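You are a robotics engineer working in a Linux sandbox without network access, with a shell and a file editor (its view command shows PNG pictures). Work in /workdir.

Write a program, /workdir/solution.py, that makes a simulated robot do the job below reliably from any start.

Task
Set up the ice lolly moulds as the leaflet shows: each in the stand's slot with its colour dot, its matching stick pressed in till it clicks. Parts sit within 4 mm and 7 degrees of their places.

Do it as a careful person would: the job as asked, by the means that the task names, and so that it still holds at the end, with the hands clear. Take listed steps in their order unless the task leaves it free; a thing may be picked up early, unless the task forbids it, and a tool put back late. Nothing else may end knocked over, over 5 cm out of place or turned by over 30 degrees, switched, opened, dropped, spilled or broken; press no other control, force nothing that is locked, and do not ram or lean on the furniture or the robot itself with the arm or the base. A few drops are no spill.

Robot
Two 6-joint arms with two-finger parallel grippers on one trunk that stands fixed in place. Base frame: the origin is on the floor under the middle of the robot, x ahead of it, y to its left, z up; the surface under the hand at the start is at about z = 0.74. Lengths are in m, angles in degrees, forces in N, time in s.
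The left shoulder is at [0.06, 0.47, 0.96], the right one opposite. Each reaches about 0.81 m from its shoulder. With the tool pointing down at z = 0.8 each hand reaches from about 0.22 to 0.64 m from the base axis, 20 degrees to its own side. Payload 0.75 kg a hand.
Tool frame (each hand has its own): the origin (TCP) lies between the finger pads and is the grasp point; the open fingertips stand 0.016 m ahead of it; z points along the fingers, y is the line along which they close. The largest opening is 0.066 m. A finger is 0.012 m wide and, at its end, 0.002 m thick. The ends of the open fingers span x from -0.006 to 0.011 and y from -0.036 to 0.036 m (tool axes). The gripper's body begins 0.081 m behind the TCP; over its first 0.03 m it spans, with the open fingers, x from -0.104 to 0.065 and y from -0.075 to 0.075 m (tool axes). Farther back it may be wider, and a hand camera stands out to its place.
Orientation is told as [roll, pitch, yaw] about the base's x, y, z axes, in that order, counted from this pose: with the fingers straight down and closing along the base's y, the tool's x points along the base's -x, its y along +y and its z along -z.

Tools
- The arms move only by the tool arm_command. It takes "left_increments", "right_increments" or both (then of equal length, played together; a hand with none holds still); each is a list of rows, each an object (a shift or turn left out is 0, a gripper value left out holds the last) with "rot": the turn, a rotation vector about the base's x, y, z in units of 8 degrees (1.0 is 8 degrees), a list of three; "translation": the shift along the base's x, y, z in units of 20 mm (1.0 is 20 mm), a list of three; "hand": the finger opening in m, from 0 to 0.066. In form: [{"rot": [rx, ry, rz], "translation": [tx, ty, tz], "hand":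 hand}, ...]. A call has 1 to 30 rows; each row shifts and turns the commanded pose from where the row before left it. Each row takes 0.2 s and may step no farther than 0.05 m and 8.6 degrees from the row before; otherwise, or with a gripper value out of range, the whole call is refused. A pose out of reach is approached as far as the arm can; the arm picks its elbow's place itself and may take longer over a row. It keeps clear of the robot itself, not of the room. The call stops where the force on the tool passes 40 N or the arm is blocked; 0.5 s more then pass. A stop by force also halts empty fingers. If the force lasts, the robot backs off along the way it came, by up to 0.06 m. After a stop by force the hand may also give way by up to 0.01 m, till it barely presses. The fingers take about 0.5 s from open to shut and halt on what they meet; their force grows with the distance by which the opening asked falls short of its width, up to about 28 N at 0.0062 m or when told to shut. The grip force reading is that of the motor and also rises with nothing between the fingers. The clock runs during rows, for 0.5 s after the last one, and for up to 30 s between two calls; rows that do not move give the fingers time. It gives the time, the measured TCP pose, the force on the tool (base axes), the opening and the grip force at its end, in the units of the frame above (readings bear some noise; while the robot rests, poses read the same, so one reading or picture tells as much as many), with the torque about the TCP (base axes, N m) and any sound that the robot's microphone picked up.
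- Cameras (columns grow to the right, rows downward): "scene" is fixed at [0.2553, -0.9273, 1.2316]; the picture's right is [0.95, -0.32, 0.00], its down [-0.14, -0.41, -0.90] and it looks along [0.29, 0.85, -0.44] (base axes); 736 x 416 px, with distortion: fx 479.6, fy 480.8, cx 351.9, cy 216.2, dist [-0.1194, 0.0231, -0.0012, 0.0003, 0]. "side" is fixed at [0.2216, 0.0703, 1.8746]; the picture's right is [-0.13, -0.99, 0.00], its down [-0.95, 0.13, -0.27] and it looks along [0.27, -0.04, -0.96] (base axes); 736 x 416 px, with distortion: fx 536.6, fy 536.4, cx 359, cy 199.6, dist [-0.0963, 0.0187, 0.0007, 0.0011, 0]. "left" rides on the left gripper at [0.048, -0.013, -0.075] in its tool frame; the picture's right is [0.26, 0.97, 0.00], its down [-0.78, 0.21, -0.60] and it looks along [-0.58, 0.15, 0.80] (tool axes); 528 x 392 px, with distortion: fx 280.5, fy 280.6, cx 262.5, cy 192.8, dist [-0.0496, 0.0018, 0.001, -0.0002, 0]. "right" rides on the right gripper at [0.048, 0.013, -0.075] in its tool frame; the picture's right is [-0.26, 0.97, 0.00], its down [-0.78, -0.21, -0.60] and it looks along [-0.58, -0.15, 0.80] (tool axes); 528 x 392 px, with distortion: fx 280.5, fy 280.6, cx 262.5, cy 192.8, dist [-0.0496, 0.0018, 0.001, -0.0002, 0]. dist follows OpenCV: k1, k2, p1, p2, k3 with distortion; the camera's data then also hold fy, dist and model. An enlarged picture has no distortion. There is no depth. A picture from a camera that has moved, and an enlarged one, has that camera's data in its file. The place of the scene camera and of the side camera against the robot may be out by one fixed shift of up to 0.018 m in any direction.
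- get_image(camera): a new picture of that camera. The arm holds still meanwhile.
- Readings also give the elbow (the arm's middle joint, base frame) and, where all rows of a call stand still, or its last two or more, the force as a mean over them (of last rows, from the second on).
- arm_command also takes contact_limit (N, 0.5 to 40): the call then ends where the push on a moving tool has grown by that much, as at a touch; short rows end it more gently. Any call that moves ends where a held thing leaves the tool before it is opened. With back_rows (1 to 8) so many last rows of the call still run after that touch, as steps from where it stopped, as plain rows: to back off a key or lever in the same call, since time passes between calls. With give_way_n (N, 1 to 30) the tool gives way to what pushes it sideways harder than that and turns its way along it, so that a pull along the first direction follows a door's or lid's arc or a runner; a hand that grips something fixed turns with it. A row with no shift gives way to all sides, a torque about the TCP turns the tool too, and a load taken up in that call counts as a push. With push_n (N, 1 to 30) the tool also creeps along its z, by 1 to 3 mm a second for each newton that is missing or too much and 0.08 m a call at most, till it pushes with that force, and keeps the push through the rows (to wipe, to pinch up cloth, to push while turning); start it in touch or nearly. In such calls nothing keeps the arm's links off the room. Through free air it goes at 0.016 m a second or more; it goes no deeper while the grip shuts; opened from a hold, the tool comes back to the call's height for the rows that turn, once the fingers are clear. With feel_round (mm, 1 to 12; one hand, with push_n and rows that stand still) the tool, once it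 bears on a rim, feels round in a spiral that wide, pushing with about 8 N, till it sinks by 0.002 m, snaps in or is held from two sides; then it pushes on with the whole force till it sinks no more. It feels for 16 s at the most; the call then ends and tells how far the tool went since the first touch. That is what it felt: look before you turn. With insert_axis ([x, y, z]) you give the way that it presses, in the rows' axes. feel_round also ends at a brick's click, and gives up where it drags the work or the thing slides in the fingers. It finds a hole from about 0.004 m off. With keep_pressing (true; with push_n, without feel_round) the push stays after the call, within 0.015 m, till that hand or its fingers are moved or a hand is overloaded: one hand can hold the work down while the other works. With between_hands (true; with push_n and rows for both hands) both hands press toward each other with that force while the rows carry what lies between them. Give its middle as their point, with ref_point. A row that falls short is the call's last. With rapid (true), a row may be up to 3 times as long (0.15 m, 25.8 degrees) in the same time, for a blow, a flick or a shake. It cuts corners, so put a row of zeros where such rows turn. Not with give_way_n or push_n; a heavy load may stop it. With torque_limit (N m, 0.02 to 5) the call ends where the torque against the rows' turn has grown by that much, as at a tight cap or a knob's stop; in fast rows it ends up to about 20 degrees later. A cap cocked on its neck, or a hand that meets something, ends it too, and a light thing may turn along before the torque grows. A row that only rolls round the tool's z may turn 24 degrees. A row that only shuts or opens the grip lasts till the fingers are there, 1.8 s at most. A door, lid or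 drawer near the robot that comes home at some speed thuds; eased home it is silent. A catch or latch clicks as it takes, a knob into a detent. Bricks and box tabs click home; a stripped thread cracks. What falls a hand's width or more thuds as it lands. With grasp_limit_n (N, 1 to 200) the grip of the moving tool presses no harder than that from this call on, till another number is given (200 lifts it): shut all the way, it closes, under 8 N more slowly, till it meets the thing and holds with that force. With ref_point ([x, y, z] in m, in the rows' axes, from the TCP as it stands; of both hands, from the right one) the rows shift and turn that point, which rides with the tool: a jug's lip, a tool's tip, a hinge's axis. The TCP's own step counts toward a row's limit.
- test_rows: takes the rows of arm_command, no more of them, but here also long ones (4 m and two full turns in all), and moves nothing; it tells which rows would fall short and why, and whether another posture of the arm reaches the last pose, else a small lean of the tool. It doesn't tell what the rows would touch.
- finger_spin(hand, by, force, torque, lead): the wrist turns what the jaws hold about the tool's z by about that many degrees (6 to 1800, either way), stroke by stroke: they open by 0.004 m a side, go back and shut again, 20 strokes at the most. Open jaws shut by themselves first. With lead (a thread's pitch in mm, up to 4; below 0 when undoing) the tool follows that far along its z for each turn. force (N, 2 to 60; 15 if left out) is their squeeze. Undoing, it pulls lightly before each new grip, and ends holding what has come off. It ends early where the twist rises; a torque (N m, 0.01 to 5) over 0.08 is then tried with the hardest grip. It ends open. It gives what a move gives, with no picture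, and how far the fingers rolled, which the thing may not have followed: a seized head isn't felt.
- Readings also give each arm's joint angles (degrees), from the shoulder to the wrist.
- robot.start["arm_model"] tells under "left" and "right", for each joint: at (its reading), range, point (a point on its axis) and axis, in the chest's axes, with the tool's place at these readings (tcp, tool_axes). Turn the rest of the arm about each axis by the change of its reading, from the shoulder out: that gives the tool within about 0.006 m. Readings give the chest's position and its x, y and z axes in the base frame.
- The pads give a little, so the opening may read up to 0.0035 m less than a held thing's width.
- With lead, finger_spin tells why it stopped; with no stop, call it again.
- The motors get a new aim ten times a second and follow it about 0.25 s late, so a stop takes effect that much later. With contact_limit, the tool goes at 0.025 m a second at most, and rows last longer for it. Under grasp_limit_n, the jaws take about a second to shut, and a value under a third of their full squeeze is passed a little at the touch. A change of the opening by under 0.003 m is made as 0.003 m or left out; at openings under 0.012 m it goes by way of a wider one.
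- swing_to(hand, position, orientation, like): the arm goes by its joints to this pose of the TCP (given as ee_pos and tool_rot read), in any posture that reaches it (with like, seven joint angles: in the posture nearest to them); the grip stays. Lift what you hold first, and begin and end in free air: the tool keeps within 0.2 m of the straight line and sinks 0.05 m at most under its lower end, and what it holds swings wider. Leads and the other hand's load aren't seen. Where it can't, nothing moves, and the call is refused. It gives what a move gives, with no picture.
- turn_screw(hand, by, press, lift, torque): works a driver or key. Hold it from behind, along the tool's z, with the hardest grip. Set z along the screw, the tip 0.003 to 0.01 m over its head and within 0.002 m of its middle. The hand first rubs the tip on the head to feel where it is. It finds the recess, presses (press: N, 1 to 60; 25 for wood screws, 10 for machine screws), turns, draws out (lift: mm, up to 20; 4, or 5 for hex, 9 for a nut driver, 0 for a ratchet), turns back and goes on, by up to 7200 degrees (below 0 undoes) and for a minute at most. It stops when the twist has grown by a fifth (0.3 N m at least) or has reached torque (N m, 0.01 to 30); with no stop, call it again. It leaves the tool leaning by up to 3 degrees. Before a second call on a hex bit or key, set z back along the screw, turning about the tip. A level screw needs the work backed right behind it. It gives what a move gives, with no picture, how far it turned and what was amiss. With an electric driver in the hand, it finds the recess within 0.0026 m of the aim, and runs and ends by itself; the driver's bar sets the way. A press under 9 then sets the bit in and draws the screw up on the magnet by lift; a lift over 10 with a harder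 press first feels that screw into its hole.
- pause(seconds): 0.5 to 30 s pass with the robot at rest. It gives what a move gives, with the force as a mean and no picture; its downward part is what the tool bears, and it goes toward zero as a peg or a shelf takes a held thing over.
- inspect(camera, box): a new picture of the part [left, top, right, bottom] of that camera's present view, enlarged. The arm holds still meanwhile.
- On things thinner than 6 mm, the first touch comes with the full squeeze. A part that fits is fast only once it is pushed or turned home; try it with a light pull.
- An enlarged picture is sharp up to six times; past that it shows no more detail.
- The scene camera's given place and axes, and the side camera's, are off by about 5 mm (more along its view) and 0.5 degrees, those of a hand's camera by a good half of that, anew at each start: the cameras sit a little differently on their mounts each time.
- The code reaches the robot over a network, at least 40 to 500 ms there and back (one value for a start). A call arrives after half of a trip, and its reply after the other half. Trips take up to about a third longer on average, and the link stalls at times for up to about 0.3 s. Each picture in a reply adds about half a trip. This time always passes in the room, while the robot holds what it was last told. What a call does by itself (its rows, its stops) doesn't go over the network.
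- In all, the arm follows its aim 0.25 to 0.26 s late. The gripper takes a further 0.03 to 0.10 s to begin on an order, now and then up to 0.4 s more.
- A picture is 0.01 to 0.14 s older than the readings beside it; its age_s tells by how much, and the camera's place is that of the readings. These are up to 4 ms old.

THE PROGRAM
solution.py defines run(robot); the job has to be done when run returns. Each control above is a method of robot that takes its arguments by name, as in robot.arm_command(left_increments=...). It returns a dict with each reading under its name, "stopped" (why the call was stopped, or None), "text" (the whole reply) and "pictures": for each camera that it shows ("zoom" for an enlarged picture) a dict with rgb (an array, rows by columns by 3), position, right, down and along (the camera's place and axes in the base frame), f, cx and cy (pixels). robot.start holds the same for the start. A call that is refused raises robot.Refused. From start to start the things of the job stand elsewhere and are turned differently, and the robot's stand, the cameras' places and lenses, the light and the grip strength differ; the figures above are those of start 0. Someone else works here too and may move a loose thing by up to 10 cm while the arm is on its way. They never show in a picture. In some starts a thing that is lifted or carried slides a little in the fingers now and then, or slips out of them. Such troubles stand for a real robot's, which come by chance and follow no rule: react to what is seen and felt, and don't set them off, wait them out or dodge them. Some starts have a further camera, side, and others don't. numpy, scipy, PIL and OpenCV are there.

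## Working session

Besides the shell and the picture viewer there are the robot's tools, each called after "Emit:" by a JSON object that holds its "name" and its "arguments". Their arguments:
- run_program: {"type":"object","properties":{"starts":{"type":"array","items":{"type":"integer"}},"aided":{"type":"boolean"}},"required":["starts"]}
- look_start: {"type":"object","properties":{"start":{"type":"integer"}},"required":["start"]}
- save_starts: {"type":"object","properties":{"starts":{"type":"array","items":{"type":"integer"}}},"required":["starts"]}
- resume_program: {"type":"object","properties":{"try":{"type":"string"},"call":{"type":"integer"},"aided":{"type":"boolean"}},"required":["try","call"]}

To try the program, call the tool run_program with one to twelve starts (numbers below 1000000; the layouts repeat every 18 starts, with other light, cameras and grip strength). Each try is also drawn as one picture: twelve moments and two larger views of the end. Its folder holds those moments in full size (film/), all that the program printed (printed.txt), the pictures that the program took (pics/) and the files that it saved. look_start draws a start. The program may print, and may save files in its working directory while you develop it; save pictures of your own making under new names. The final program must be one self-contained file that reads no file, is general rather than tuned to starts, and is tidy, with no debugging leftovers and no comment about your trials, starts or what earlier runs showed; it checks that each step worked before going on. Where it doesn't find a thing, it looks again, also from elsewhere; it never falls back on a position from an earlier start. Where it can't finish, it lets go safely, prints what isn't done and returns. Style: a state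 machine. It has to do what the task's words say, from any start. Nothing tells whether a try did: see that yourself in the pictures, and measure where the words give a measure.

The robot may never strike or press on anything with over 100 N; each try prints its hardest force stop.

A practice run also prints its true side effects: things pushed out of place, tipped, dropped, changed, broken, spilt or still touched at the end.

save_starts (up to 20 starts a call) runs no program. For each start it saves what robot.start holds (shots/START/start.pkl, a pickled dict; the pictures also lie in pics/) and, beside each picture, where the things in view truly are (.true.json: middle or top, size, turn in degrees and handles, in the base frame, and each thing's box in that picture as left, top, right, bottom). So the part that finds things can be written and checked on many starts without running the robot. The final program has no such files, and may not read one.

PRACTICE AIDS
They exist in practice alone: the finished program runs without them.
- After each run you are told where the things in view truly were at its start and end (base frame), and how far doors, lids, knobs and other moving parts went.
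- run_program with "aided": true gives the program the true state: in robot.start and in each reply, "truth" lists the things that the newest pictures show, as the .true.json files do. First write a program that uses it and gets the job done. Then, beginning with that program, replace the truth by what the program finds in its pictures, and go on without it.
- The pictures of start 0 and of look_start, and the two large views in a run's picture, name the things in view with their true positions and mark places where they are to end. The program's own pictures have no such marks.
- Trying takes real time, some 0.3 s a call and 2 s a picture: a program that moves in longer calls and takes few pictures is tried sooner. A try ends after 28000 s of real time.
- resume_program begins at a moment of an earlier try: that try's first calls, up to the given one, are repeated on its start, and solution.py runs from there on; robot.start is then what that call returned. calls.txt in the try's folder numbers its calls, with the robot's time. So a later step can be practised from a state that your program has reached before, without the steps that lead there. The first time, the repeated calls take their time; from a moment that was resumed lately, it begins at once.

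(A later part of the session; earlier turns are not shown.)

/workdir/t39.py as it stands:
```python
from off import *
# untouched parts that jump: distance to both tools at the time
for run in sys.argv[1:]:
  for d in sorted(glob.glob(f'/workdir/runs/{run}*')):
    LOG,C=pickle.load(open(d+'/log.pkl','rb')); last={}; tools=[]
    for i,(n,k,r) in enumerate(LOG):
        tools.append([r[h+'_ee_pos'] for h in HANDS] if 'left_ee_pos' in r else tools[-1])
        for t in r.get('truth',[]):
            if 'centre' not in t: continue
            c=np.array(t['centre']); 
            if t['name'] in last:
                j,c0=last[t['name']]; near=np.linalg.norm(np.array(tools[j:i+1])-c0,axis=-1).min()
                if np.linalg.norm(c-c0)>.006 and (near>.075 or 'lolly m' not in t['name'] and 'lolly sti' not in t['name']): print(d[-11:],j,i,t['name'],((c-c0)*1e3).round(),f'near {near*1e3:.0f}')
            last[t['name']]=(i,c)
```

Emit:
{"name": "run_program", "arguments": {"starts": [57,58,59,60,61,62,63,64], "aided": true}}

```text
start 57: the program ran to its end; ended at 1163 s after 635 calls; force stops 0; side effects: none; picture: runs/032_start57/film.png
truly, at the start (base frame, m): lolly stand middle [0.495, 0.05, 0.762], turned -90.0 degrees; red lolly mould middle [0.439, 0.535, 0.777], turned 100.0 degrees; orange lolly mould middle [0.371, 0.342, 0.754], turned -162.0 degrees; yellow lolly mould middle [0.623, 0.359, 0.785], turned 107.0 degrees; green lolly mould middle [0.576, 0.211, 0.777], turned 105.0 degrees; blue lolly mould middle [0.689, 0.5, 0.777], turned -170.0 degrees; purple lolly mould middle [0.382, 0.259, 0.754], turned 172.0 degrees; red lolly stick middle [0.439, -0.188, 0.768], turned -110.0 degrees; orange lolly stick middle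 [0.438, -0.39, 0.758], turned 91.0 degrees; yellow lolly stick middle [0.578, -0.048, 0.767], turned -3.0 degrees; green lolly stick middle [0.652, -0.276, 0.768], turned -149.0 degrees; blue lolly stick middle [0.459, -0.258, 0.768], turned 31.0 degrees; purple lolly stick middle [0.521, -0.359, 0.803], turned -29.0 degrees; grey drainer middle [0.545, -0.25, 0.771], turned -90.0 degrees; square white board middle [0.545, 0.35, 0.744], turned -90.0 degrees
truly, at the end (base frame, m): lolly stand middle [0.497, 0.051, 0.762], turned -90.0 degrees; red lolly mould middle [0.496, 0.128, 0.784], turned 90.0 degrees; orange lolly mould middle [0.499, -0.078, 0.784], turned 90.0 degrees; yellow lolly mould middle [0.498, 0.025, 0.784], turned 90.0 degrees; green lolly mould middle [0.496, 0.18, 0.784], turned 90.0 degrees; blue lolly mould middle [0.496, 0.077, 0.784], turned 90.0 degrees; purple lolly mould middle [0.497, -0.027, 0.784], turned 90.0 degrees; red lolly stick middle [0.496, 0.128, 0.817], turned -90.0 degrees; orange lolly stick middle [0.499, -0.078, 0.817], turned 90.0 degrees; yellow lolly stick middle [0.498, 0.025, 0.817], turned -89.0 degrees; green lolly stick middle [0.496, 0.18, 0.817], turned 90.0 degrees; blue lolly stick middle [0.496, 0.077, 0.817], turned -89.0 degrees; purple lolly stick middle [0.497, -0.027, 0.817], turned -90.0 degrees; folded orange t-shirt middle [0.505, -0.525, 0.771], turned -89.0 degrees; folded grey t-shirt middle [0.515, -0.521, 0.75], turned -91.0 degrees; square white board middle [0.545, 0.35, 0.744], turned -90.0 degrees
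truly, parts that move: white cake box right side turns from 90 (shut) to 0 (open) degrees: -0 at the start, -0 to -0 on the way, -0 at the end; white cake box right front ear turns from 90 (shut) to 0 (open) degrees: -0 at the start, -0 to -0 on the way, -0 at the end; white cake box right back ear turns from 90 (shut) to 0 (open) degrees: 0 at the start, 0 to 0 on the way, 0 at the end; white cake box right lid wing turns from 90 (shut) to 0 (open) degrees: 0 at the start, 0 to 0 on the way, 0 at the end
#58 INJECT stand [ 28.5 -44.2   0.    0.    0.   -0.8]
#153 INJECT stand [18.7 28.1  0.   0.  -0.  -2.5]
#432 INJECT stand [-9.8 37.3  0.   0.  -0.   5.4]
#635 All six moulds and sticks are in place.
#635 END 1227s gm 1/0 rm 1/0 bm 1/0 ym 1/0 pm 0/0 om 2/0 gs 1/0 rs 1/0 bs 1/0 ys 1/0 ps 0/0 os 2/0

start 58: the program ran to its end; ended at 1518 s after 802 calls; force stops 0; side effects: none; picture: runs/032_start58/film.png
truly, at the start (base frame, m): lolly stand middle [0.495, -0.05, 0.762], turned -90.0 degrees; red lolly mould middle [0.689, 0.254, 0.754], turned -27.0 degrees; orange lolly mould middle [0.593, 0.41, 0.777], turned 156.0 degrees; yellow lolly mould middle [0.555, 0.176, 0.785], turned -144.0 degrees; green lolly mould middle [0.545, 0.416, 0.762], turned -20.0 degrees; blue lolly mould middle [0.368, 0.158, 0.754], turned -159.0 degrees; purple lolly mould middle [0.372, 0.327, 0.754], turned -39.0 degrees; red lolly stick middle [0.399, -0.175, 0.76], turned -61.0 degrees; orange lolly stick middle [0.614, -0.128, 0.76], turned -9.0 degrees; yellow lolly stick middle [0.402, -0.273, 0.76], turned 127.0 degrees; green lolly stick middle [0.465, -0.503, 0.76], turned 155.0 degrees; blue lolly stick middle [0.618, -0.395, 0.768],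 turned -165.0 degrees; purple lolly stick middle [0.674, -0.339, 0.759], turned -165.0 degrees; square white board middle [0.529, 0.247, 0.744], turned -91.0 degrees; grey drainer middle [0.545, -0.35, 0.771], turned -90.0 degrees
truly, at the end (base frame, m): lolly stand middle [0.498, -0.048, 0.762], turned -90.0 degrees; red lolly mould middle [0.497, 0.031, 0.784], turned 89.0 degrees; orange lolly mould middle [0.497, -0.178, 0.784], turned 90.0 degrees; yellow lolly mould middle [0.498, -0.073, 0.784], turned -90.0 degrees; green lolly mould middle [0.499, 0.082, 0.784], turned -91.0 degrees; blue lolly mould middle [0.498, -0.022, 0.784], turned 90.0 degrees; purple lolly mould middle [0.498, -0.125, 0.784], turned 90.0 degrees; red lolly stick middle [0.497, 0.031, 0.817], turned -90.0 degrees; orange lolly stick middle [0.497, -0.178, 0.817], turned 90.0 degrees; yellow lolly stick middle [0.498, -0.073, 0.817], turned -91.0 degrees; green lolly stick middle [0.499, 0.082, 0.817], turned -91.0 degrees; blue lolly stick middle [0.498, -0.022, 0.817], turned -91.0 degrees; purple lolly stick middle [0.498, -0.125, 0.817], turned 90.0 degrees; grey drainer middle [0.545, -0.35, 0.771], turned -90.0 degrees; white cake box right side middle [0.368, 0.599, 0.741], turned to -0.0 degrees (shut 90.0, open 0.0); white cake box right front ear middle [0.261, 0.599, 0.741], turned to -0.0 degrees (shut 90.0, open 0.0)
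truly, parts that move: white cake box right lid wing turns from 90 (shut) to 0 (open) degrees: 0 at the start, 0 to 0 on the way, 0 at the end; white cake box right back ear turns from 90 (shut) to 0 (open) degrees: 0 at the start, 0 to 0 on the way, 0 at the end; white cake box right side turns from 90 (shut) to 0 (open) degrees: -0 at the start, -0 to -0 on the way, -0 at the end; white cake box right front ear turns from 90 (shut) to 0 (open) degrees: -0 at the start, -0 to -0 on the way, -0 at the end; white cake box lid turns from 90 (shut) to 0 (open) degrees: 0 at the start, 0 to 0 on the way, 0 at the end
#174 INJECT crooked red mould
#319 INJECT crooked yellow mould
#553 INJECT crooked red stick
#644 INJECT crooked yellow stick
#802 All six moulds and sticks are in place.
#802 END 1452s gm 1/0 rm 1/0 bm 0/0 ym 1/0 pm 1/0 om 1/0 gs 1/0 rs 1/0 bs 0/0 ys 1/0 ps 1/0 os 1/0

start 59: the program ran to its end; ended at 1560 s after 824 calls; force stops 0; side effects: none; picture: runs/032_start59/film.png
truly, at the start (base frame, m): lolly stand middle [0.456, -0.053, 0.762], turned -82.0 degrees; red lolly mould middle [0.58, 0.189, 0.785], turned 26.0 degrees; orange lolly mould middle [0.618, 0.103, 0.777], turned -73.0 degrees; yellow lolly mould middle [0.452, 0.173, 0.785], turned 93.0 degrees; green lolly mould middle [0.33, 0.158, 0.777], turned -126.0 degrees; blue lolly mould middle [0.312, 0.304, 0.777], turned -148.0 degrees; purple lolly mould middle [0.446, 0.446, 0.777], turned 73.0 degrees; red lolly stick middle [0.687, -0.334, 0.76], turned -70.0 degrees; orange lolly stick middle [0.555, -0.027, 0.76], turned 37.0 degrees; yellow lolly stick middle [0.441, -0.496, 0.76], turned 140.0 degrees; green lolly stick middle [0.403, -0.355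, 0.76], turned -158.0 degrees; blue lolly stick middle [0.498, -0.362, 0.804], turned -91.0 degrees; purple lolly stick middle [0.677, -0.466, 0.76], turned 19.0 degrees; square white board middle [0.545, 0.25, 0.744], turned -90.0 degrees; grey drainer middle [0.546, -0.363, 0.771], turned -91.0 degrees
truly, at the end (base frame, m): lolly stand middle [0.456, -0.053, 0.762], turned -82.0 degrees; red lolly mould middle [0.446, 0.024, 0.784], turned -82.0 degrees; orange lolly mould middle [0.473, -0.182, 0.784], turned -82.0 degrees; yellow lolly mould middle [0.46, -0.078, 0.784], turned 98.0 degrees; green lolly mould middle [0.438, 0.076, 0.784], turned -82.0 degrees; blue lolly mould middle [0.453, -0.028, 0.784], turned -82.0 degrees; purple lolly mould middle [0.467, -0.13, 0.784], turned 98.0 degrees; red lolly stick middle [0.446, 0.024, 0.817], turned 97.0 degrees; orange lolly stick middle [0.473, -0.182, 0.817], turned 98.0 degrees; yellow lolly stick middle [0.46, -0.078, 0.817], turned 98.0 degrees; green lolly stick middle [0.438, 0.076, 0.817], turned -82.0 degrees; blue lolly stick middle [0.453, -0.028, 0.817], turned 98.0 degrees; purple lolly stick middle [0.467, -0.13, 0.817], turned 98.0 degrees; grey drainer middle [0.454, -0.355, 0.771], turned -73.0 degrees; white cake box right side middle [0.368, 0.599, 0.741], turned to -0.0 degrees (shut 90.0, open 0.0); white cake box right front ear middle [0.261, 0.6, 0.741], turned to -0.0 degrees (shut 90.0, open 0.0)
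truly, parts that move: white cake box right lid wing turns from 90 (shut) to 0 (open) degrees: 0 at the start, 0 to 0 on the way, 0 at the end; white cake box right back ear turns from 90 (shut) to 0 (open) degrees: 0 at the start, 0 to 0 on the way, 0 at the end; white cake box right side turns from 90 (shut) to 0 (open) degrees: -0 at the start, -0 to -0 on the way, -0 at the end; white cake box right front ear turns from 90 (shut) to 0 (open) degrees: -0 at the start, -0 to -0 on the way, -0 at the end
#87 INJECT moved early red mould [48.2 43.5  0.   0.   0.  19.6]
#89 red mould, approach: it does not lie as expected
#187 INJECT moved early yellow mould [ 25.2  39.8   0.   -0.    0.  -18.8]
#189 yellow mould, approach: it does not lie as expected
#274 purple mould, approach: it does not lie as expected
#398 INJECT moved early green stick [-25.5 -90.9   0.   -0.   -0.   -4.4]
#400 green stick, approach: it does not lie as expected
#528 INJECT moved early blue stick [-80.9  -4.3   0.    0.   -0.  -24.7]
#531 blue stick, approach: it does not lie as expected
#606 yellow stick, approach: it does not lie as expected
#824 All six moulds and sticks are in place.
#824 END 1469s gm 0/0 rm 1/0 bm 1/0 ym 1/0 pm 0/0 om 1/0 gs 1/0 rs 1/0 bs 1/0 ys 1/0 ps 1/0 os 1/0

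start 60: the program ran to its end; ended at 1226 s after 709 calls; force stops 0; side effects: none; picture: runs/032_start60/film.png
truly, at the start (base frame, m): lolly stand middle [0.486, 0.054, 0.762], turned -90.0 degrees; red lolly mould middle [0.477, 0.371, 0.785], turned -45.0 degrees; orange lolly mould middle [0.419, 0.51, 0.777], turned 112.0 degrees; yellow lolly mould middle [0.457, 0.296, 0.785], turned 115.0 degrees; green lolly mould middle [0.689, 0.483, 0.754], turned 53.0 degrees; blue lolly mould middle [0.748, 0.407, 0.777], turned -39.0 degrees; purple lolly mould middle [0.534, 0.264, 0.785], turned -122.0 degrees; red lolly stick middle [0.577, -0.039, 0.76], turned 158.0 degrees; orange lolly stick middle [0.402, -0.303, 0.76], turned -135.0 degrees; yellow lolly stick middle [0.559, -0.399, 0.76], turned -25.0 degrees; green lolly stick middle [0.383, -0.112, 0.76], turned 157.0 degrees; blue lolly stick middle [0.441, -0.195, 0.768], turned 4.0 degrees; purple lolly stick middle [0.638, -0.335, 0.768], turned -124.0 degrees; grey drainer middle [0.535, -0.246, 0.771], turned -90.0 degrees
truly, at the end (base frame, m): lolly stand middle [0.486, 0.054, 0.762], turned -90.0 degrees; red lolly mould middle [0.487, 0.131, 0.784], turned -91.0 degrees; orange lolly mould middle [0.486, -0.076, 0.784], turned 89.0 degrees; yellow lolly mould middle [0.486, 0.027, 0.784], turned 90.0 degrees; green lolly mould middle [0.487, 0.184, 0.784], turned 91.0 degrees; blue lolly mould middle [0.487, 0.079, 0.784], turned -90.0 degrees; purple lolly mould middle [0.486, -0.024, 0.784], turned -91.0 degrees; red lolly stick middle [0.487, 0.131, 0.817], turned 88.0 degrees; orange lolly stick middle [0.486, -0.076, 0.817], turned 89.0 degrees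; yellow lolly stick middle [0.486, 0.027, 0.817], turned -90.0 degrees; green lolly stick middle [0.487, 0.184, 0.817], turned -89.0 degrees; blue lolly stick middle [0.487, 0.079, 0.817], turned -90.0 degrees; purple lolly stick middle [0.486, -0.024, 0.817], turned 88.0 degrees; folded orange t-shirt middle [0.505, -0.525, 0.771], turned -89.0 degrees; folded grey t-shirt middle [0.515, -0.521, 0.75], turned -92.0 degrees; square white board middle [0.545, 0.35, 0.744], turned -90.0 degrees
truly, parts that move: white cake box right side turns from 90 (shut) to 0 (open) degrees: -0 at the start, -0 to -0 on the way, -0 at the end; white cake box right front ear turns from 90 (shut) to 0 (open) degrees: -0 at the start, -0 to -0 on the way, -0 at the end; white cake box right lid wing turns from 90 (shut) to 0 (open) degrees: 0 at the start, 0 to 0 on the way, 0 at the end; white cake box right back ear turns from 90 (shut) to 0 (open) degrees: 0 at the start, 0 to 0 on the way, 0 at the end
#69 INJECT moved late green mould [-76.2  60.5   0.    0.   -0.   29.5]
#71 green mould, grasp: it has been moved
#164 INJECT moved late blue mould [41.8  5.4  0.  -0.  -0.  10.7]
#166 blue mould, grasp: it has been moved
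#373 INJECT moved late red stick [16.  61.6  0.   0.  -0.   1.4]
#375 red stick, grasp: it has been moved
#497 INJECT moved late yellow stick [ 31.9 -36.3   0.   -0.    0.   20.3]
#499 yellow stick, grasp: it has been moved
#709 All six moulds and sticks are in place.
#709 END 1246s gm 1/0 rm 1/0 bm 1/0 ym 1/0 pm 0/0 om 0/0 gs 1/0 rs 1/0 bs 1/0 ys 1/0 ps 0/0 os 0/0

start 61: the program ran to its end; ended at 1423 s after 838 calls; force stops 0; side effects: none; picture: runs/032_start61/film.png
truly, at the start (base frame, m): lolly stand middle [0.494, 0.046, 0.762], turned -88.0 degrees; red lolly mould middle [0.615, 0.584, 0.777], turned -120.0 degrees; orange lolly mould middle [0.606, 0.342, 0.785], turned -124.0 degrees; yellow lolly mould middle [0.38, 0.459, 0.777], turned -48.0 degrees; green lolly mould middle [0.646, 0.511, 0.754], turned 83.0 degrees; blue lolly mould middle [0.55, 0.254, 0.785], turned 96.0 degrees; purple lolly mould middle [0.386, 0.28, 0.754], turned 0.0 degrees; red lolly stick middle [0.638, -0.294, 0.768], turned -121.0 degrees; orange lolly stick middle [0.421, -0.19, 0.76], turned 174.0 degrees; yellow lolly stick middle [0.421, -0.303, 0.76], turned 163.0 degrees; green lolly stick middle [0.595, -0.097, 0.759], turned -80.0 degrees; blue lolly stick middle [0.558, -0.383, 0.764], turned -158.0 degrees; purple lolly stick middle [0.578, 0.032, 0.76], turned 151.0 degrees; folded orange t-shirt middle [0.505, -0.525, 0.771], turned -89.0 degrees; folded grey t-shirt middle [0.515, -0.521, 0.75], turned -91.0 degrees; square white board middle [0.545, 0.35, 0.744], turned -90.0 degrees
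truly, at the end (base frame, m): lolly stand middle [0.493, 0.046, 0.762], turned -87.0 degrees; red lolly mould middle [0.49, 0.124, 0.784], turned 93.0 degrees; orange lolly mould middle [0.499, -0.083, 0.784], turned -88.0 degrees; yellow lolly mould middle [0.494, 0.02, 0.784], turned 93.0 degrees; green lolly mould middle [0.487, 0.176, 0.784], turned -89.0 degrees; blue lolly mould middle [0.491, 0.072, 0.784], turned 92.0 degrees; purple lolly mould middle [0.497, -0.032, 0.784], turned 92.0 degrees; red lolly stick middle [0.49, 0.124, 0.817], turned 95.0 degrees; orange lolly stick middle [0.499, -0.083, 0.817], turned 92.0 degrees; yellow lolly stick middle [0.494, 0.02, 0.817], turned -87.0 degrees; green lolly stick middle [0.487, 0.176, 0.817], turned -89.0 degrees; blue lolly stick middle [0.491, 0.072, 0.817], turned -87.0 degrees; purple lolly stick middle [0.497, -0.032, 0.817], turned -87.0 degrees; folded orange t-shirt middle [0.505, -0.525, 0.771], turned -89.0 degrees; folded grey t-shirt middle [0.515, -0.521, 0.75], turned -91.0 degrees; square white board middle [0.545, 0.35, 0.744], turned -90.0 degrees
truly, parts that move: white cake box right side turns from 90 (shut) to 0 (open) degrees: -0 at the start, -0 to -0 on the way, -0 at the end; white cake box right front ear turns from 90 (shut) to 0 (open) degrees: -0 at the start, -0 to -0 on the way, -0 at the end; white cake box right lid wing turns from 90 (shut) to 0 (open) degrees: 0 at the start, 0 to 0 on the way, 0 at the end; white cake box right back ear turns from 90 (shut) to 0 (open) degrees: 0 at the start, 0 to 0 on the way, 0 at the end; white cake box lid turns from 90 (shut) to 0 (open) degrees: 0 at the start, 0 to 0 on the way, 0 at the end
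#87 INJECT stand [-16.9 -31.3   0.    0.    0.    6.5]
#169 green mould, insert: it does not go in
#189 INJECT stand [54.  -0.9  0.   0.   0.  -1.6]
#257 blue mould, approach: it does not lie as expected
#518 INJECT stand [24.8 65.4  0.   0.  -0.  10.7]
#578 blue stick, grasp: stopped in row 5 (right hand): the held thing left the tool; the commanded pose is now the measured one
#838 All six moulds and sticks are in place.
#838 END 1443s gm 1/0 rm 1/0 bm 1/0 ym 0/0 pm 0/0 om 1/0 gs 1/0 rs 1/0 bs 1/0 ys 1/0 ps 1/0 os 1/0

start 62: the program ran to its end; ended at 1360 s after 676 calls; force stops 0; side effects: none; picture: runs/032_start62/film.png
truly, at the start (base frame, m): lolly stand middle [0.48, 0.098, 0.762], turned -88.0 degrees; red lolly mould middle [0.517, 0.617, 0.777], turned 89.0 degrees; orange lolly mould middle [0.592, 0.599, 0.777], turned -7.0 degrees; yellow lolly mould middle [0.585, 0.416, 0.785], turned -24.0 degrees; green lolly mould middle [0.579, 0.256, 0.777], turned -152.0 degrees; blue lolly mould middle [0.701, 0.402, 0.754], turned 35.0 degrees; purple lolly mould middle [0.461, 0.314, 0.785], turned -155.0 degrees; red lolly stick middle [0.649, -0.214, 0.768], turned -95.0 degrees; orange lolly stick middle [0.58, -0.053, 0.76], turned 159.0 degrees; yellow lolly stick middle [0.579, -0.357, 0.76], turned 139.0 degrees; green lolly stick middle [0.409, -0.178, 0.764], turned -106.0 degrees; blue lolly stick middle [0.565, 0.117, 0.76], turned 158.0 degrees; purple lolly stick middle [0.683, -0.3, 0.76], turned -41.0 degrees; grey drainer middle [0.545, -0.2, 0.771], turned -90.0 degrees; square white board middle [0.545, 0.4, 0.744], turned -90.0 degrees
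truly, at the end (base frame, m): lolly stand middle [0.48, 0.097, 0.762], turned -88.0 degrees; red lolly mould middle [0.477, 0.175, 0.784], turned -87.0 degrees; orange lolly mould middle [0.486, -0.033, 0.784], turned 92.0 degrees; yellow lolly mould middle [0.481, 0.071, 0.784], turned -88.0 degrees; green lolly mould middle [0.476, 0.226, 0.784], turned -89.0 degrees; blue lolly mould middle [0.479, 0.122, 0.784], turned -88.0 degrees; purple lolly mould middle [0.482, 0.019, 0.784], turned -88.0 degrees; red lolly stick middle [0.477, 0.175, 0.817], turned 92.0 degrees; orange lolly stick middle [0.486, -0.033, 0.817], turned 91.0 degrees; yellow lolly stick middle [0.481, 0.071, 0.817], turned -87.0 degrees; green lolly stick middle [0.476, 0.226, 0.817], turned -88.0 degrees; blue lolly stick middle [0.479, 0.122, 0.817], turned -88.0 degrees; purple lolly stick middle [0.482, 0.019, 0.817], turned -88.0 degrees; folded orange t-shirt middle [0.498, -0.48, 0.771], turned -84.0 degrees; folded grey t-shirt middle [0.513, -0.47, 0.75], turned -89.0 degrees; square white board middle [0.545, 0.4, 0.744], turned -90.0 degrees
truly, parts that move: white cake box right back ear turns from 90 (shut) to 0 (open) degrees: 0 at the start, 0 to 0 on the way, 0 at the end; white cake box right lid wing turns from 90 (shut) to 0 (open) degrees: 0 at the start, 0 to 0 on the way, 0 at the end; white cake box right side turns from 90 (shut) to 0 (open) degrees: -0 at the start, -0 to -0 on the way, -0 at the end
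#102 INJECT crooked red mould
#210 INJECT crooked yellow mould
#401 INJECT crooked red stick
#532 INJECT crooked yellow stick
#676 All six moulds and sticks are in place.
#676 END 1352s gm 1/0 rm 0/0 bm 1/0 ym 0/0 pm 1/0 om 1/0 gs 1/0 rs 1/0 bs 1/0 ys 1/0 ps 1/0 os 2/0

start 63: the program ran to its end; ended at 1413 s after 782 calls; force stops 0; side effects: none; picture: runs/032_start63/film.png
truly, at the start (base frame, m): lolly stand middle [0.486, -0.053, 0.762], turned -85.0 degrees; red lolly mould middle [0.475, 0.422, 0.777], turned 96.0 degrees; orange lolly mould middle [0.371, 0.352, 0.754], turned -17.0 degrees; yellow lolly mould middle [0.61, 0.257, 0.785], turned 106.0 degrees; green lolly mould middle [0.55, 0.318, 0.785], turned 119.0 degrees; blue lolly mould middle [0.374, 0.158, 0.777], turned -51.0 degrees; purple lolly mould middle [0.508, 0.204, 0.785], turned 128.0 degrees; red lolly stick middle [0.647, -0.453, 0.76], turned -84.0 degrees; orange lolly stick middle [0.374, -0.269, 0.764], turned -100.0 degrees; yellow lolly stick middle [0.636, -0.349, 0.759], turned -148.0 degrees; green lolly stick middle [0.375, -0.403, 0.759], turned -15.0 degrees; blue lolly stick middle [0.457, -0.486, 0.76], turned -39.0 degrees; purple lolly stick middle [0.612, -0.06, 0.76], turned -115.0 degrees; square white board middle [0.545, 0.25, 0.744], turned -90.0 degrees; grey drainer middle [0.506, -0.348, 0.771], turned -91.0 degrees
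truly, at the end (base frame, m): lolly stand middle [0.485, -0.053, 0.762], turned -86.0 degrees; red lolly mould middle [0.479, 0.024, 0.784], turned -86.0 degrees; orange lolly mould middle [0.495, -0.183, 0.784], turned -85.0 degrees; yellow lolly mould middle [0.487, -0.078, 0.784], turned 94.0 degrees; green lolly mould middle [0.476, 0.076, 0.784], turned 94.0 degrees; blue lolly mould middle [0.483, -0.028, 0.784], turned -86.0 degrees; purple lolly mould middle [0.491, -0.131, 0.784], turned 94.0 degrees; red lolly stick middle [0.479, 0.024, 0.817], turned 94.0 degrees; orange lolly stick middle [0.495, -0.183, 0.817], turned 96.0 degrees; yellow lolly stick middle [0.487, -0.078, 0.817], turned 94.0 degrees; green lolly stick middle [0.476, 0.076, 0.817], turned 95.0 degrees; blue lolly stick middle [0.483, -0.028, 0.817], turned -87.0 degrees; purple lolly stick middle [0.491, -0.131, 0.817], turned 95.0 degrees; grey drainer middle [0.506, -0.348, 0.771], turned -91.0 degrees; white cake box right side middle [0.368, 0.599, 0.741], turned to -0.0 degrees (shut 90.0, open 0.0); white cake box right front ear middle [0.261, 0.6, 0.741], turned to -0.0 degrees (shut 90.0, open 0.0)
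truly, parts that move: white cake box right side turns from 90 (shut) to 0 (open) degrees: -0 at the start, -0 to -0 on the way, -0 at the end; white cake box right front ear turns from 90 (shut) to 0 (open) degrees: -0 at the start, -0 to -0 on the way, -0 at the end; white cake box right back ear turns from 90 (shut) to 0 (open) degrees: 0 at the start, 0 to 0 on the way, 0 at the end; white cake box right lid wing turns from 90 (shut) to 0 (open) degrees: 0 at the start, 0 to 0 on the way, 0 at the end
#77 INJECT moved early red mould [20.6 59.1  0.  -0.  -0.  29.5]
#79 red mould, approach: it does not lie as expected
#171 INJECT moved early yellow mould [ 27.2  51.2   0.   -0.    0.  -18. ]
#173 yellow mould, approach: it does not lie as expected
#397 INJECT moved early red stick [ 35.9  23.9   0.    0.    0.  -26. ]
#400 red stick, approach: it does not lie as expected
#532 INJECT moved early yellow stick [70.7 16.1  0.   0.  -0.  16.6]
#535 yellow stick, approach: it does not lie as expected
#782 All six moulds and sticks are in place.
#782 END 1376s gm 1/0 rm 1/0 bm 1/0 ym 1/0 pm 1/0 om 1/0 gs 1/0 rs 1/0 bs 1/0 ys 1/0 ps 1/0 os 1/0

start 64: the program ran to its end; ended at 1358 s after 716 calls; force stops 0; side effects: none; picture: runs/032_start64/film.png
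truly, at the start (base frame, m): lolly stand middle [0.46, 0.049, 0.762], turned -87.0 degrees; red lolly mould middle [0.608, 0.522, 0.777], turned 144.0 degrees; orange lolly mould middle [0.469, 0.501, 0.754], turned 143.0 degrees; yellow lolly mould middle [0.346, 0.239, 0.777], turned -17.0 degrees; green lolly mould middle [0.605, 0.358, 0.785], turned -127.0 degrees; blue lolly mould middle [0.379, 0.293, 0.754], turned -38.0 degrees; purple lolly mould middle [0.646, 0.204, 0.777], turned 162.0 degrees; red lolly stick middle [0.44, -0.192, 0.768], turned -72.0 degrees; orange lolly stick middle [0.683, -0.311, 0.76], turned -58.0 degrees; yellow lolly stick middle [0.617, -0.072, 0.76], turned -38.0 degrees; green lolly stick middle [0.387, -0.087, 0.759], turned 36.0 degrees; blue lolly stick middle [0.442, -0.379, 0.759], turned 107.0 degrees; purple lolly stick middle [0.518, -0.393, 0.76], turned 166.0 degrees; grey drainer middle [0.526, -0.247, 0.771], turned -87.0 degrees; square white board middle [0.545, 0.35, 0.744], turned -90.0 degrees; folded orange t-shirt middle [0.501, -0.524, 0.771], turned -86.0 degrees
truly, at the end (base frame, m): lolly stand middle [0.46, 0.049, 0.762], turned -87.0 degrees; red lolly mould middle [0.457, 0.127, 0.784], turned 93.0 degrees; orange lolly mould middle [0.467, -0.081, 0.784], turned -87.0 degrees; yellow lolly mould middle [0.46, 0.024, 0.784], turned 93.0 degrees; green lolly mould middle [0.453, 0.179, 0.784], turned -87.0 degrees; blue lolly mould middle [0.459, 0.074, 0.784], turned 93.0 degrees; purple lolly mould middle [0.463, -0.029, 0.784], turned 93.0 degrees; red lolly stick middle [0.457, 0.127, 0.817], turned 93.0 degrees; orange lolly stick middle [0.467, -0.081, 0.817], turned 93.0 degrees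; yellow lolly stick middle [0.46, 0.024, 0.817], turned 92.0 degrees; green lolly stick middle [0.453, 0.179, 0.817], turned -87.0 degrees; blue lolly stick middle [0.459, 0.074, 0.817], turned 93.0 degrees; purple lolly stick middle [0.463, -0.029, 0.817], turned -87.0 degrees; folded orange t-shirt middle [0.501, -0.524, 0.771], turned -86.0 degrees; folded grey t-shirt middle [0.513, -0.517, 0.75], turned -88.0 degrees; square white board middle [0.545, 0.35, 0.744], turned -90.0 degrees
truly, parts that move: white cake box right side turns from 90 (shut) to 0 (open) degrees: -0 at the start, -0 to -0 on the way, -0 at the end; white cake box right front ear turns from 90 (shut) to 0 (open) degrees: -0 at the start, -0 to -0 on the way, -0 at the end; white cake box right lid wing turns from 90 (shut) to 0 (open) degrees: 0 at the start, 0 to 0 on the way, 0 at the end; white cake box right back ear turns from 90 (shut) to 0 (open) degrees: 0 at the start, 0 to 0 on the way, 0 at the end; white cake box lid flap turns from 90 (shut) to 0 (open) degrees: 0 at the start, 0 to 0 on the way, 0 at the end; white cake box lid turns from 90 (shut) to 0 (open) degrees: 0 at the start, 0 to 0 on the way, 0 at the end
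#73 INJECT moved late red mould [87.2 38.2  0.   0.  -0.   1.4]
#75 red mould, grasp: it has been moved
#170 INJECT moved late yellow mould [36.3 21.3  0.  -0.   0.  21.5]
#172 yellow mould, grasp: it has been moved
#360 INJECT moved late red stick [-67.  -30.1   0.    0.   -0.    3.9]
#362 red stick, grasp: it has been moved
#501 INJECT moved late yellow stick [ 1.2 19.6  0.   0.   0.  20.9]
#503 yellow stick, grasp: it has been moved
#716 All six moulds and sticks are in place.
#716 END 1335s gm 0/0 rm 1/0 bm 1/0 ym 2/0 pm 1/0 om 0/0 gs 1/0 rs 1/0 bs 1/0 ys 2/0 ps 1/0 os 1/0
```

```bash
cd /workdir; python t39.py 032 2>&1 | cut -c1-200 | head -20; sed -n '/INJECT stand/,/does not go in/p' runs/032_start61/trace.txt | cut -c1-170 | head -24; grep -A22 "does not go in" runs/032_start61/trace.txt | cut -c1-170
```

```text
032_start59 564 565 blue lolly stick [  2. -10.   6.] near 102
032_start59 583 584 yellow lolly stick [ -5. -10.   0.] near 144
032_start59 583 584 grey drainer [-92.   8.   0.] near 85
032_start62 359 360 grey drainer [-7. -2.  0.] near 109
032_start62 362 363 grey drainer [-6. -2.  0.] near 112
INJECT stand [-16.9 -31.3   0.    0.    0.    6.5]
     seen_in_hand #88 ok s0.05 n30 L91 fits23 [-1.3  8.7  0.8 -7.1 -0.1 17.7] 
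[88 265s] set_down left o51.8 l76 F[12.5, 2.8, -3.2] [634, 509, 816] 89 148 true [637, 503, 814] 87 91
     seen_in_hand #90 ok s0.97 n135 L116 fits1 [ 0.5  0.  -0.6  1.1  0.1  0.7] 
[93 277s] choose after green mould [321, 210, 756] 87 -60 true [320, 195, 754] 87 -41
[93 278s] approach green mould left top c1.7 g0.0 w46 l65 wl22 gap14 [321, 210, 756] 87 -60 true [320, 195, 754] 87 -41
     recognised #95 ok s1.00 n188 L253 fits2 [ -0.8 -12.4  -1.9   3.1   0.5  20.2] [-0.11]
[96 281s] grasp green mould left top c1.7 g0.0 w46 l65 wl25 gap12 [320, 198, 754] 90 42 true [320, 195, 754] 87 -41
     still_there #97 ok s0.99 n132 L167 fits1 [ 0.2  0.3  0.6 -0.3 -0.3  0. ] 
[103 288s] carry left o45.1 l65 F[-0.3, 1.5, -4.5] [323, 198, 814] 89 32 true [323, 196, 813] 87 -34
     seen_in_hand #104 ok s0.98 n132 L112 fits1 [ 0.6 -0.2  0.8  1.1 -1.  -1. ] 
[104 289s] aim left o45.1 l64 F[-0.3, 1.5, -4.5] [322, 199, 814] 88 2 true [323, 196, 813] 87 -34
     stand_seen #106 ok s0.00 n49 L0 fits1 [14.7 24.  -5.9 -0.9 -0.3 -6.2] 
     seen_in_hand #106 ok s1.00 n135 L118 fits1 [-1.5  0.1  0.7 -0.5 -2.7  0.4] 
[107 295s] insert left o45.1 l61 F[2.5, -1.7, 2.3] [484, 172, 828] 1 -87 true [485, 167, 829] 2 -88
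     seen_in_hand #108 ok s0.98 n125 L115 fits1 [-0.1 -0.   0.5  0.1  1.7  0.2] 
        109 glide true rel [-0.2 -7.8 46. ] tilt 4/0 est rel [ 0.2 -0.3 53. ] F[1.9, -1.5, 2.2]
        110 glide true rel [-0.2 -6.8 53. ] tilt 4/0 est rel [ 0.1  0.3 60.2] F[2.1, 0.2, -4.4]
        111 glide true rel [ 0.8 -7.8 44. ] tilt 4/0 est rel [ 1.2 -0.5 51.1] F[-6.4, 1.4, 3.6]
        112 glide true rel [-0.2 -7.8 37. ] tilt 4/0 est rel [ 0.7  0.  44.4] F[1.9, -0.1, 4.4]
        113 glide true rel [  3.8 -10.8  38. ] tilt 0/0 est rel [ 5.1 -5.8 43.3] F[-9.5, 2.0, 16.8]
        missed 113 insert [ 4.7 -4.9 18.1 -1.8 -0.8  0.1]
        114 glide true rel [-0.2 -3.8 52. ] tilt 2/0 est rel [ 0.9  1.2 57.9] F[7.9, -1.9, -4.4]
     seen_in_hand #115 ok s0.97 n116 L106 fits1 [-0.2 -0.3 -2.8  0.2  5.1 -0.5] 
green mould, insert: it does not go in
[169 390s] recover left o44.4 l90 F[6.5, -1.4, -7.9] [485, 171, 833] 2 -87 true [486, 167, 832] 1 -87
[172 395s] carry left o44.4 l90 F[7.6, -1.1, -6.6] [483, 172, 887] 3 -87 true [484, 167, 887] 2 -87
     seen_in_hand #173 ok s0.96 n177 L146 fits1 [-0.   0.   0.  -0.1 -0.  -0. ] 
[173 396s] set_down left o44.4 l90 F[7.6, -1.1, -6.6] [483, 171, 888] 3 -87 true [484, 167, 887] 2 -87
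     seen_in_hand #175 ok s0.94 n187 L159 fits1 [ 0.1  0.  -0.1  0.1  0.1  0.1] 
[178 407s] choose after green mould [318, 210, 753] 87 -37 true [321, 210, 754] 87 -31
[178 407s] approach green mould left top c9.5 g0.0 w46 l55 wl32 gap8 [318, 210, 753] 87 -37 true [321, 210, 754] 87 -31
     recognised #180 ok s0.92 n171 L235 fits3 [ 3.3  2.   1.6  1.5  1.3 -1.1] [-0.36]
[181 412s] grasp green mould left top c9.5 g0.0 w46 l65 wl24 gap24 [321, 212, 755] 89 -13 true [321, 210, 754] 87 -31
     still_there #182 ok s0.99 n127 L158 fits1 [-1.4  0.8 -0.6 -0.   0.  -0.1] 
[189 420s] carry left o45.1 l65 F[-1.0, 0.2, -4.9] [321, 210, 815] 89 -3 true [322, 208, 815] 87 -32
INJECT stand [54.  -0.9  0.   0.   0.  -1.6]
     seen_in_hand #190 ok s0.98 n132 L114 fits1 [ 0.1  0.7 -0.1 -0.6 -0.5  0.5] 
[190 421s] set_down left o45.1 l64 F[-1.0, 0.2, -4.9] [321, 211, 815] 88 -5 true [322, 208, 815] 87 -32
     seen_in_hand #192 ok s0.97 n107 L119 fits1 [-5.9 -0.7 -0.7  0.6 -3.3 -0.3] 
[195 432s] choose after green mould [368, 71, 777] 1 -135 true [367, 68, 777] 0 -135
[195 432s] approach green mould left top c0.1 g0.0 w31 l0 wl1 gap30 [368, 71, 777] 1 -135 true [367, 68, 777] 0 -135
     recognised #197 ok s1.00 n288 L389 fits3 [-1.1 -0.4  0.7 -0.3 -0.1  0.3] [-0.11]
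[198 439s] grasp green mould left top c0.1 g0.0 w31 l0 wl0 gap30 [367, 71, 778] 0 -135 true [367, 68, 777] 0 -135
     still_there #199 ok s1.00 n289 L389 fits1 [-0.2 -0.   0.  -0.   0.  -0. ] 
[205 446s] carry left o28.7 l0 F[-0.5, 0.4, -5.6] [368, 71, 838] 0 -135 true [368, 67, 838] 0 -135
     seen_in_hand #206 ok s0.92 n328 L366 fits1 [-0.1  0.1  0.1  0.  -0.1 -0.1] 
```

```bash
cd /workdir; grep -v "^   " runs/032_start59/trace.txt | grep -E "approach|search|not|errands|INJ" | cut -c1-170 | head -60; head -3 runs/032_start59/trace.txt | cut -c1-200
```

```text
[44 188s] approach orange stick right blade c9.8 g0.0 w11 l130 wl21 gap7 [566, -30, 758] 109 -143 true [555, -27, 760] 109 37
[60 224s] approach green mould left top c0.1 g0.0 w31 l0 wl1 gap30 [339, 158, 776] 1 54 true [330, 158, 777] 0 -126
[87 260s] approach red mould left top c0.4 g0.0 w46 l20 wl20 gap30 [591, 187, 786] 0 25 true [580, 189, 785] 0 26
INJECT moved early red mould [48.2 43.5  0.   0.   0.  19.6]
red mould, approach: it does not lie as expected
[90 265s] search
[126 320s] approach red mould left top c0.4 g0.0 w46 l20 wl20 gap30 [591, 187, 786] 0 26 true [580, 189, 785] 0 26
[158 368s] approach blue mould left top c1.0 g0.0 w46 l30 wl30 gap30 [323, 301, 780] 0 29 true [312, 304, 777] 0 -148
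[187 413s] approach yellow mould left top c8.2 g0.0 w31 l0 wl1 gap30 [463, 171, 784] 1 92 true [452, 173, 785] 0 93
INJECT moved early yellow mould [ 25.2  39.8   0.   -0.    0.  -18.8]
yellow mould, approach: it does not lie as expected
[190 418s] search
[226 474s] approach yellow mould left top c8.2 g0.0 w31 l0 wl0 gap30 [462, 172, 785] 0 93 true [452, 173, 785] 0 94
[242 501s] approach yellow mould right top c0.1 g0.0 w46 l0 wl0 gap23 [320, 1, 778] 0 45 true [311, 2, 777] 0 45
[271 541s] approach purple mould left top c18.7 g0.0 w46 l135 wl43 gap30 [457, 446, 780] 178 -107 true [446, 446, 777] 0 73
purple mould, approach: it does not lie as expected
[275 549s] search
[311 608s] approach purple mould left top c8.1 g0.0 w31 l0 wl2 gap30 [457, 442, 778] 2 102 true [446, 446, 777] 0 73
[327 635s] approach purple mould right top c0.1 g0.0 w46 l0 wl0 gap21 [319, 1, 777] 0 45 true [311, 1, 777] 0 45
[354 671s] approach orange mould left top c9.8 g0.0 w46 l45 wl44 gap30 [630, 100, 776] 1 106 true [618, 103, 777] 0 -73
[371 695s] approach orange mould right top c0.2 g0.0 w46 l5 wl5 gap30 [369, -138, 777] 0 105 true [360, -137, 777] 0 -75
[398 734s] approach green stick right blade c1.1 g0.0 w11 l100 wl8 gap12 [410, -357, 758] 108 25 true [403, -355, 760] 109 -158
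INJECT moved early green stick [-25.5 -90.9   0.   -0.   -0.   -4.4]
green stick, approach: it does not lie as expected
[401 742s] search
[437 798s] approach green stick right blade c1.1 g0.0 w11 l100 wl9 gap12 [410, -357, 760] 109 20 true [403, -355, 760] 109 -158
[481 889s] approach red stick right blade c6.3 g1.2 w10 l105 wl15 gap5 [695, -338, 761] 109 108 true [687, -334, 760] 109 -70
[528 986s] approach blue stick right handle c1.0 g0.0 w10 l20 wl20 gap21 [505, -364, 804] 0 88 true [498, -362, 804] 0 -91
INJECT moved early blue stick [-80.9  -4.3   0.    0.   -0.  -24.7]
blue stick, approach: it does not lie as expected
[532 996s] search
[574 1079s] approach blue stick right handle c1.1 g0.0 w22 l25 wl19 gap20 [502, -373, 812] 43 -85 true [500, -372, 810] 42 -80
[604 1138s] approach yellow stick right blade c11.6 g0.0 w11 l75 wl34 gap5 [447, -499, 760] 109 -45 true [436, -506, 760] 109 169
yellow stick, approach: it does not lie as expected
[607 1144s] search
[643 1199s] approach yellow stick right blade c11.9 g1.2 w10 l105 wl15 gap5 [442, -509, 762] 109 -12 true [436, -506, 760] 109 169
[659 1228s] approach yellow stick left blade c1.1 g0.0 w11 l120 wl11 gap25 [370, -69, 760] 109 120 true [363, -69, 760] 109 -60
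[701 1292s] approach purple stick right blade c9.3 g0.0 w11 l120 wl11 gap30 [683, -469, 762] 109 -159 true [677, -466, 760] 109 19
[718 1316s] approach purple stick left blade c0.9 g0.0 w11 l120 wl11 gap26 [369, -70, 761] 109 119 true [364, -71, 760] 109 -59
[766 1387s] approach orange stick left blade c0.9 g0.0 w11 l110 wl1 gap20 [322, 69, 761] 109 -56 true [313, 70, 760] 109 121
[0 0s] survey
   errands ['orange stick'] stand [465, -55, 784] 0 -83 drainer [552, -366, 802] 0 -2
[44 187s] choose
```

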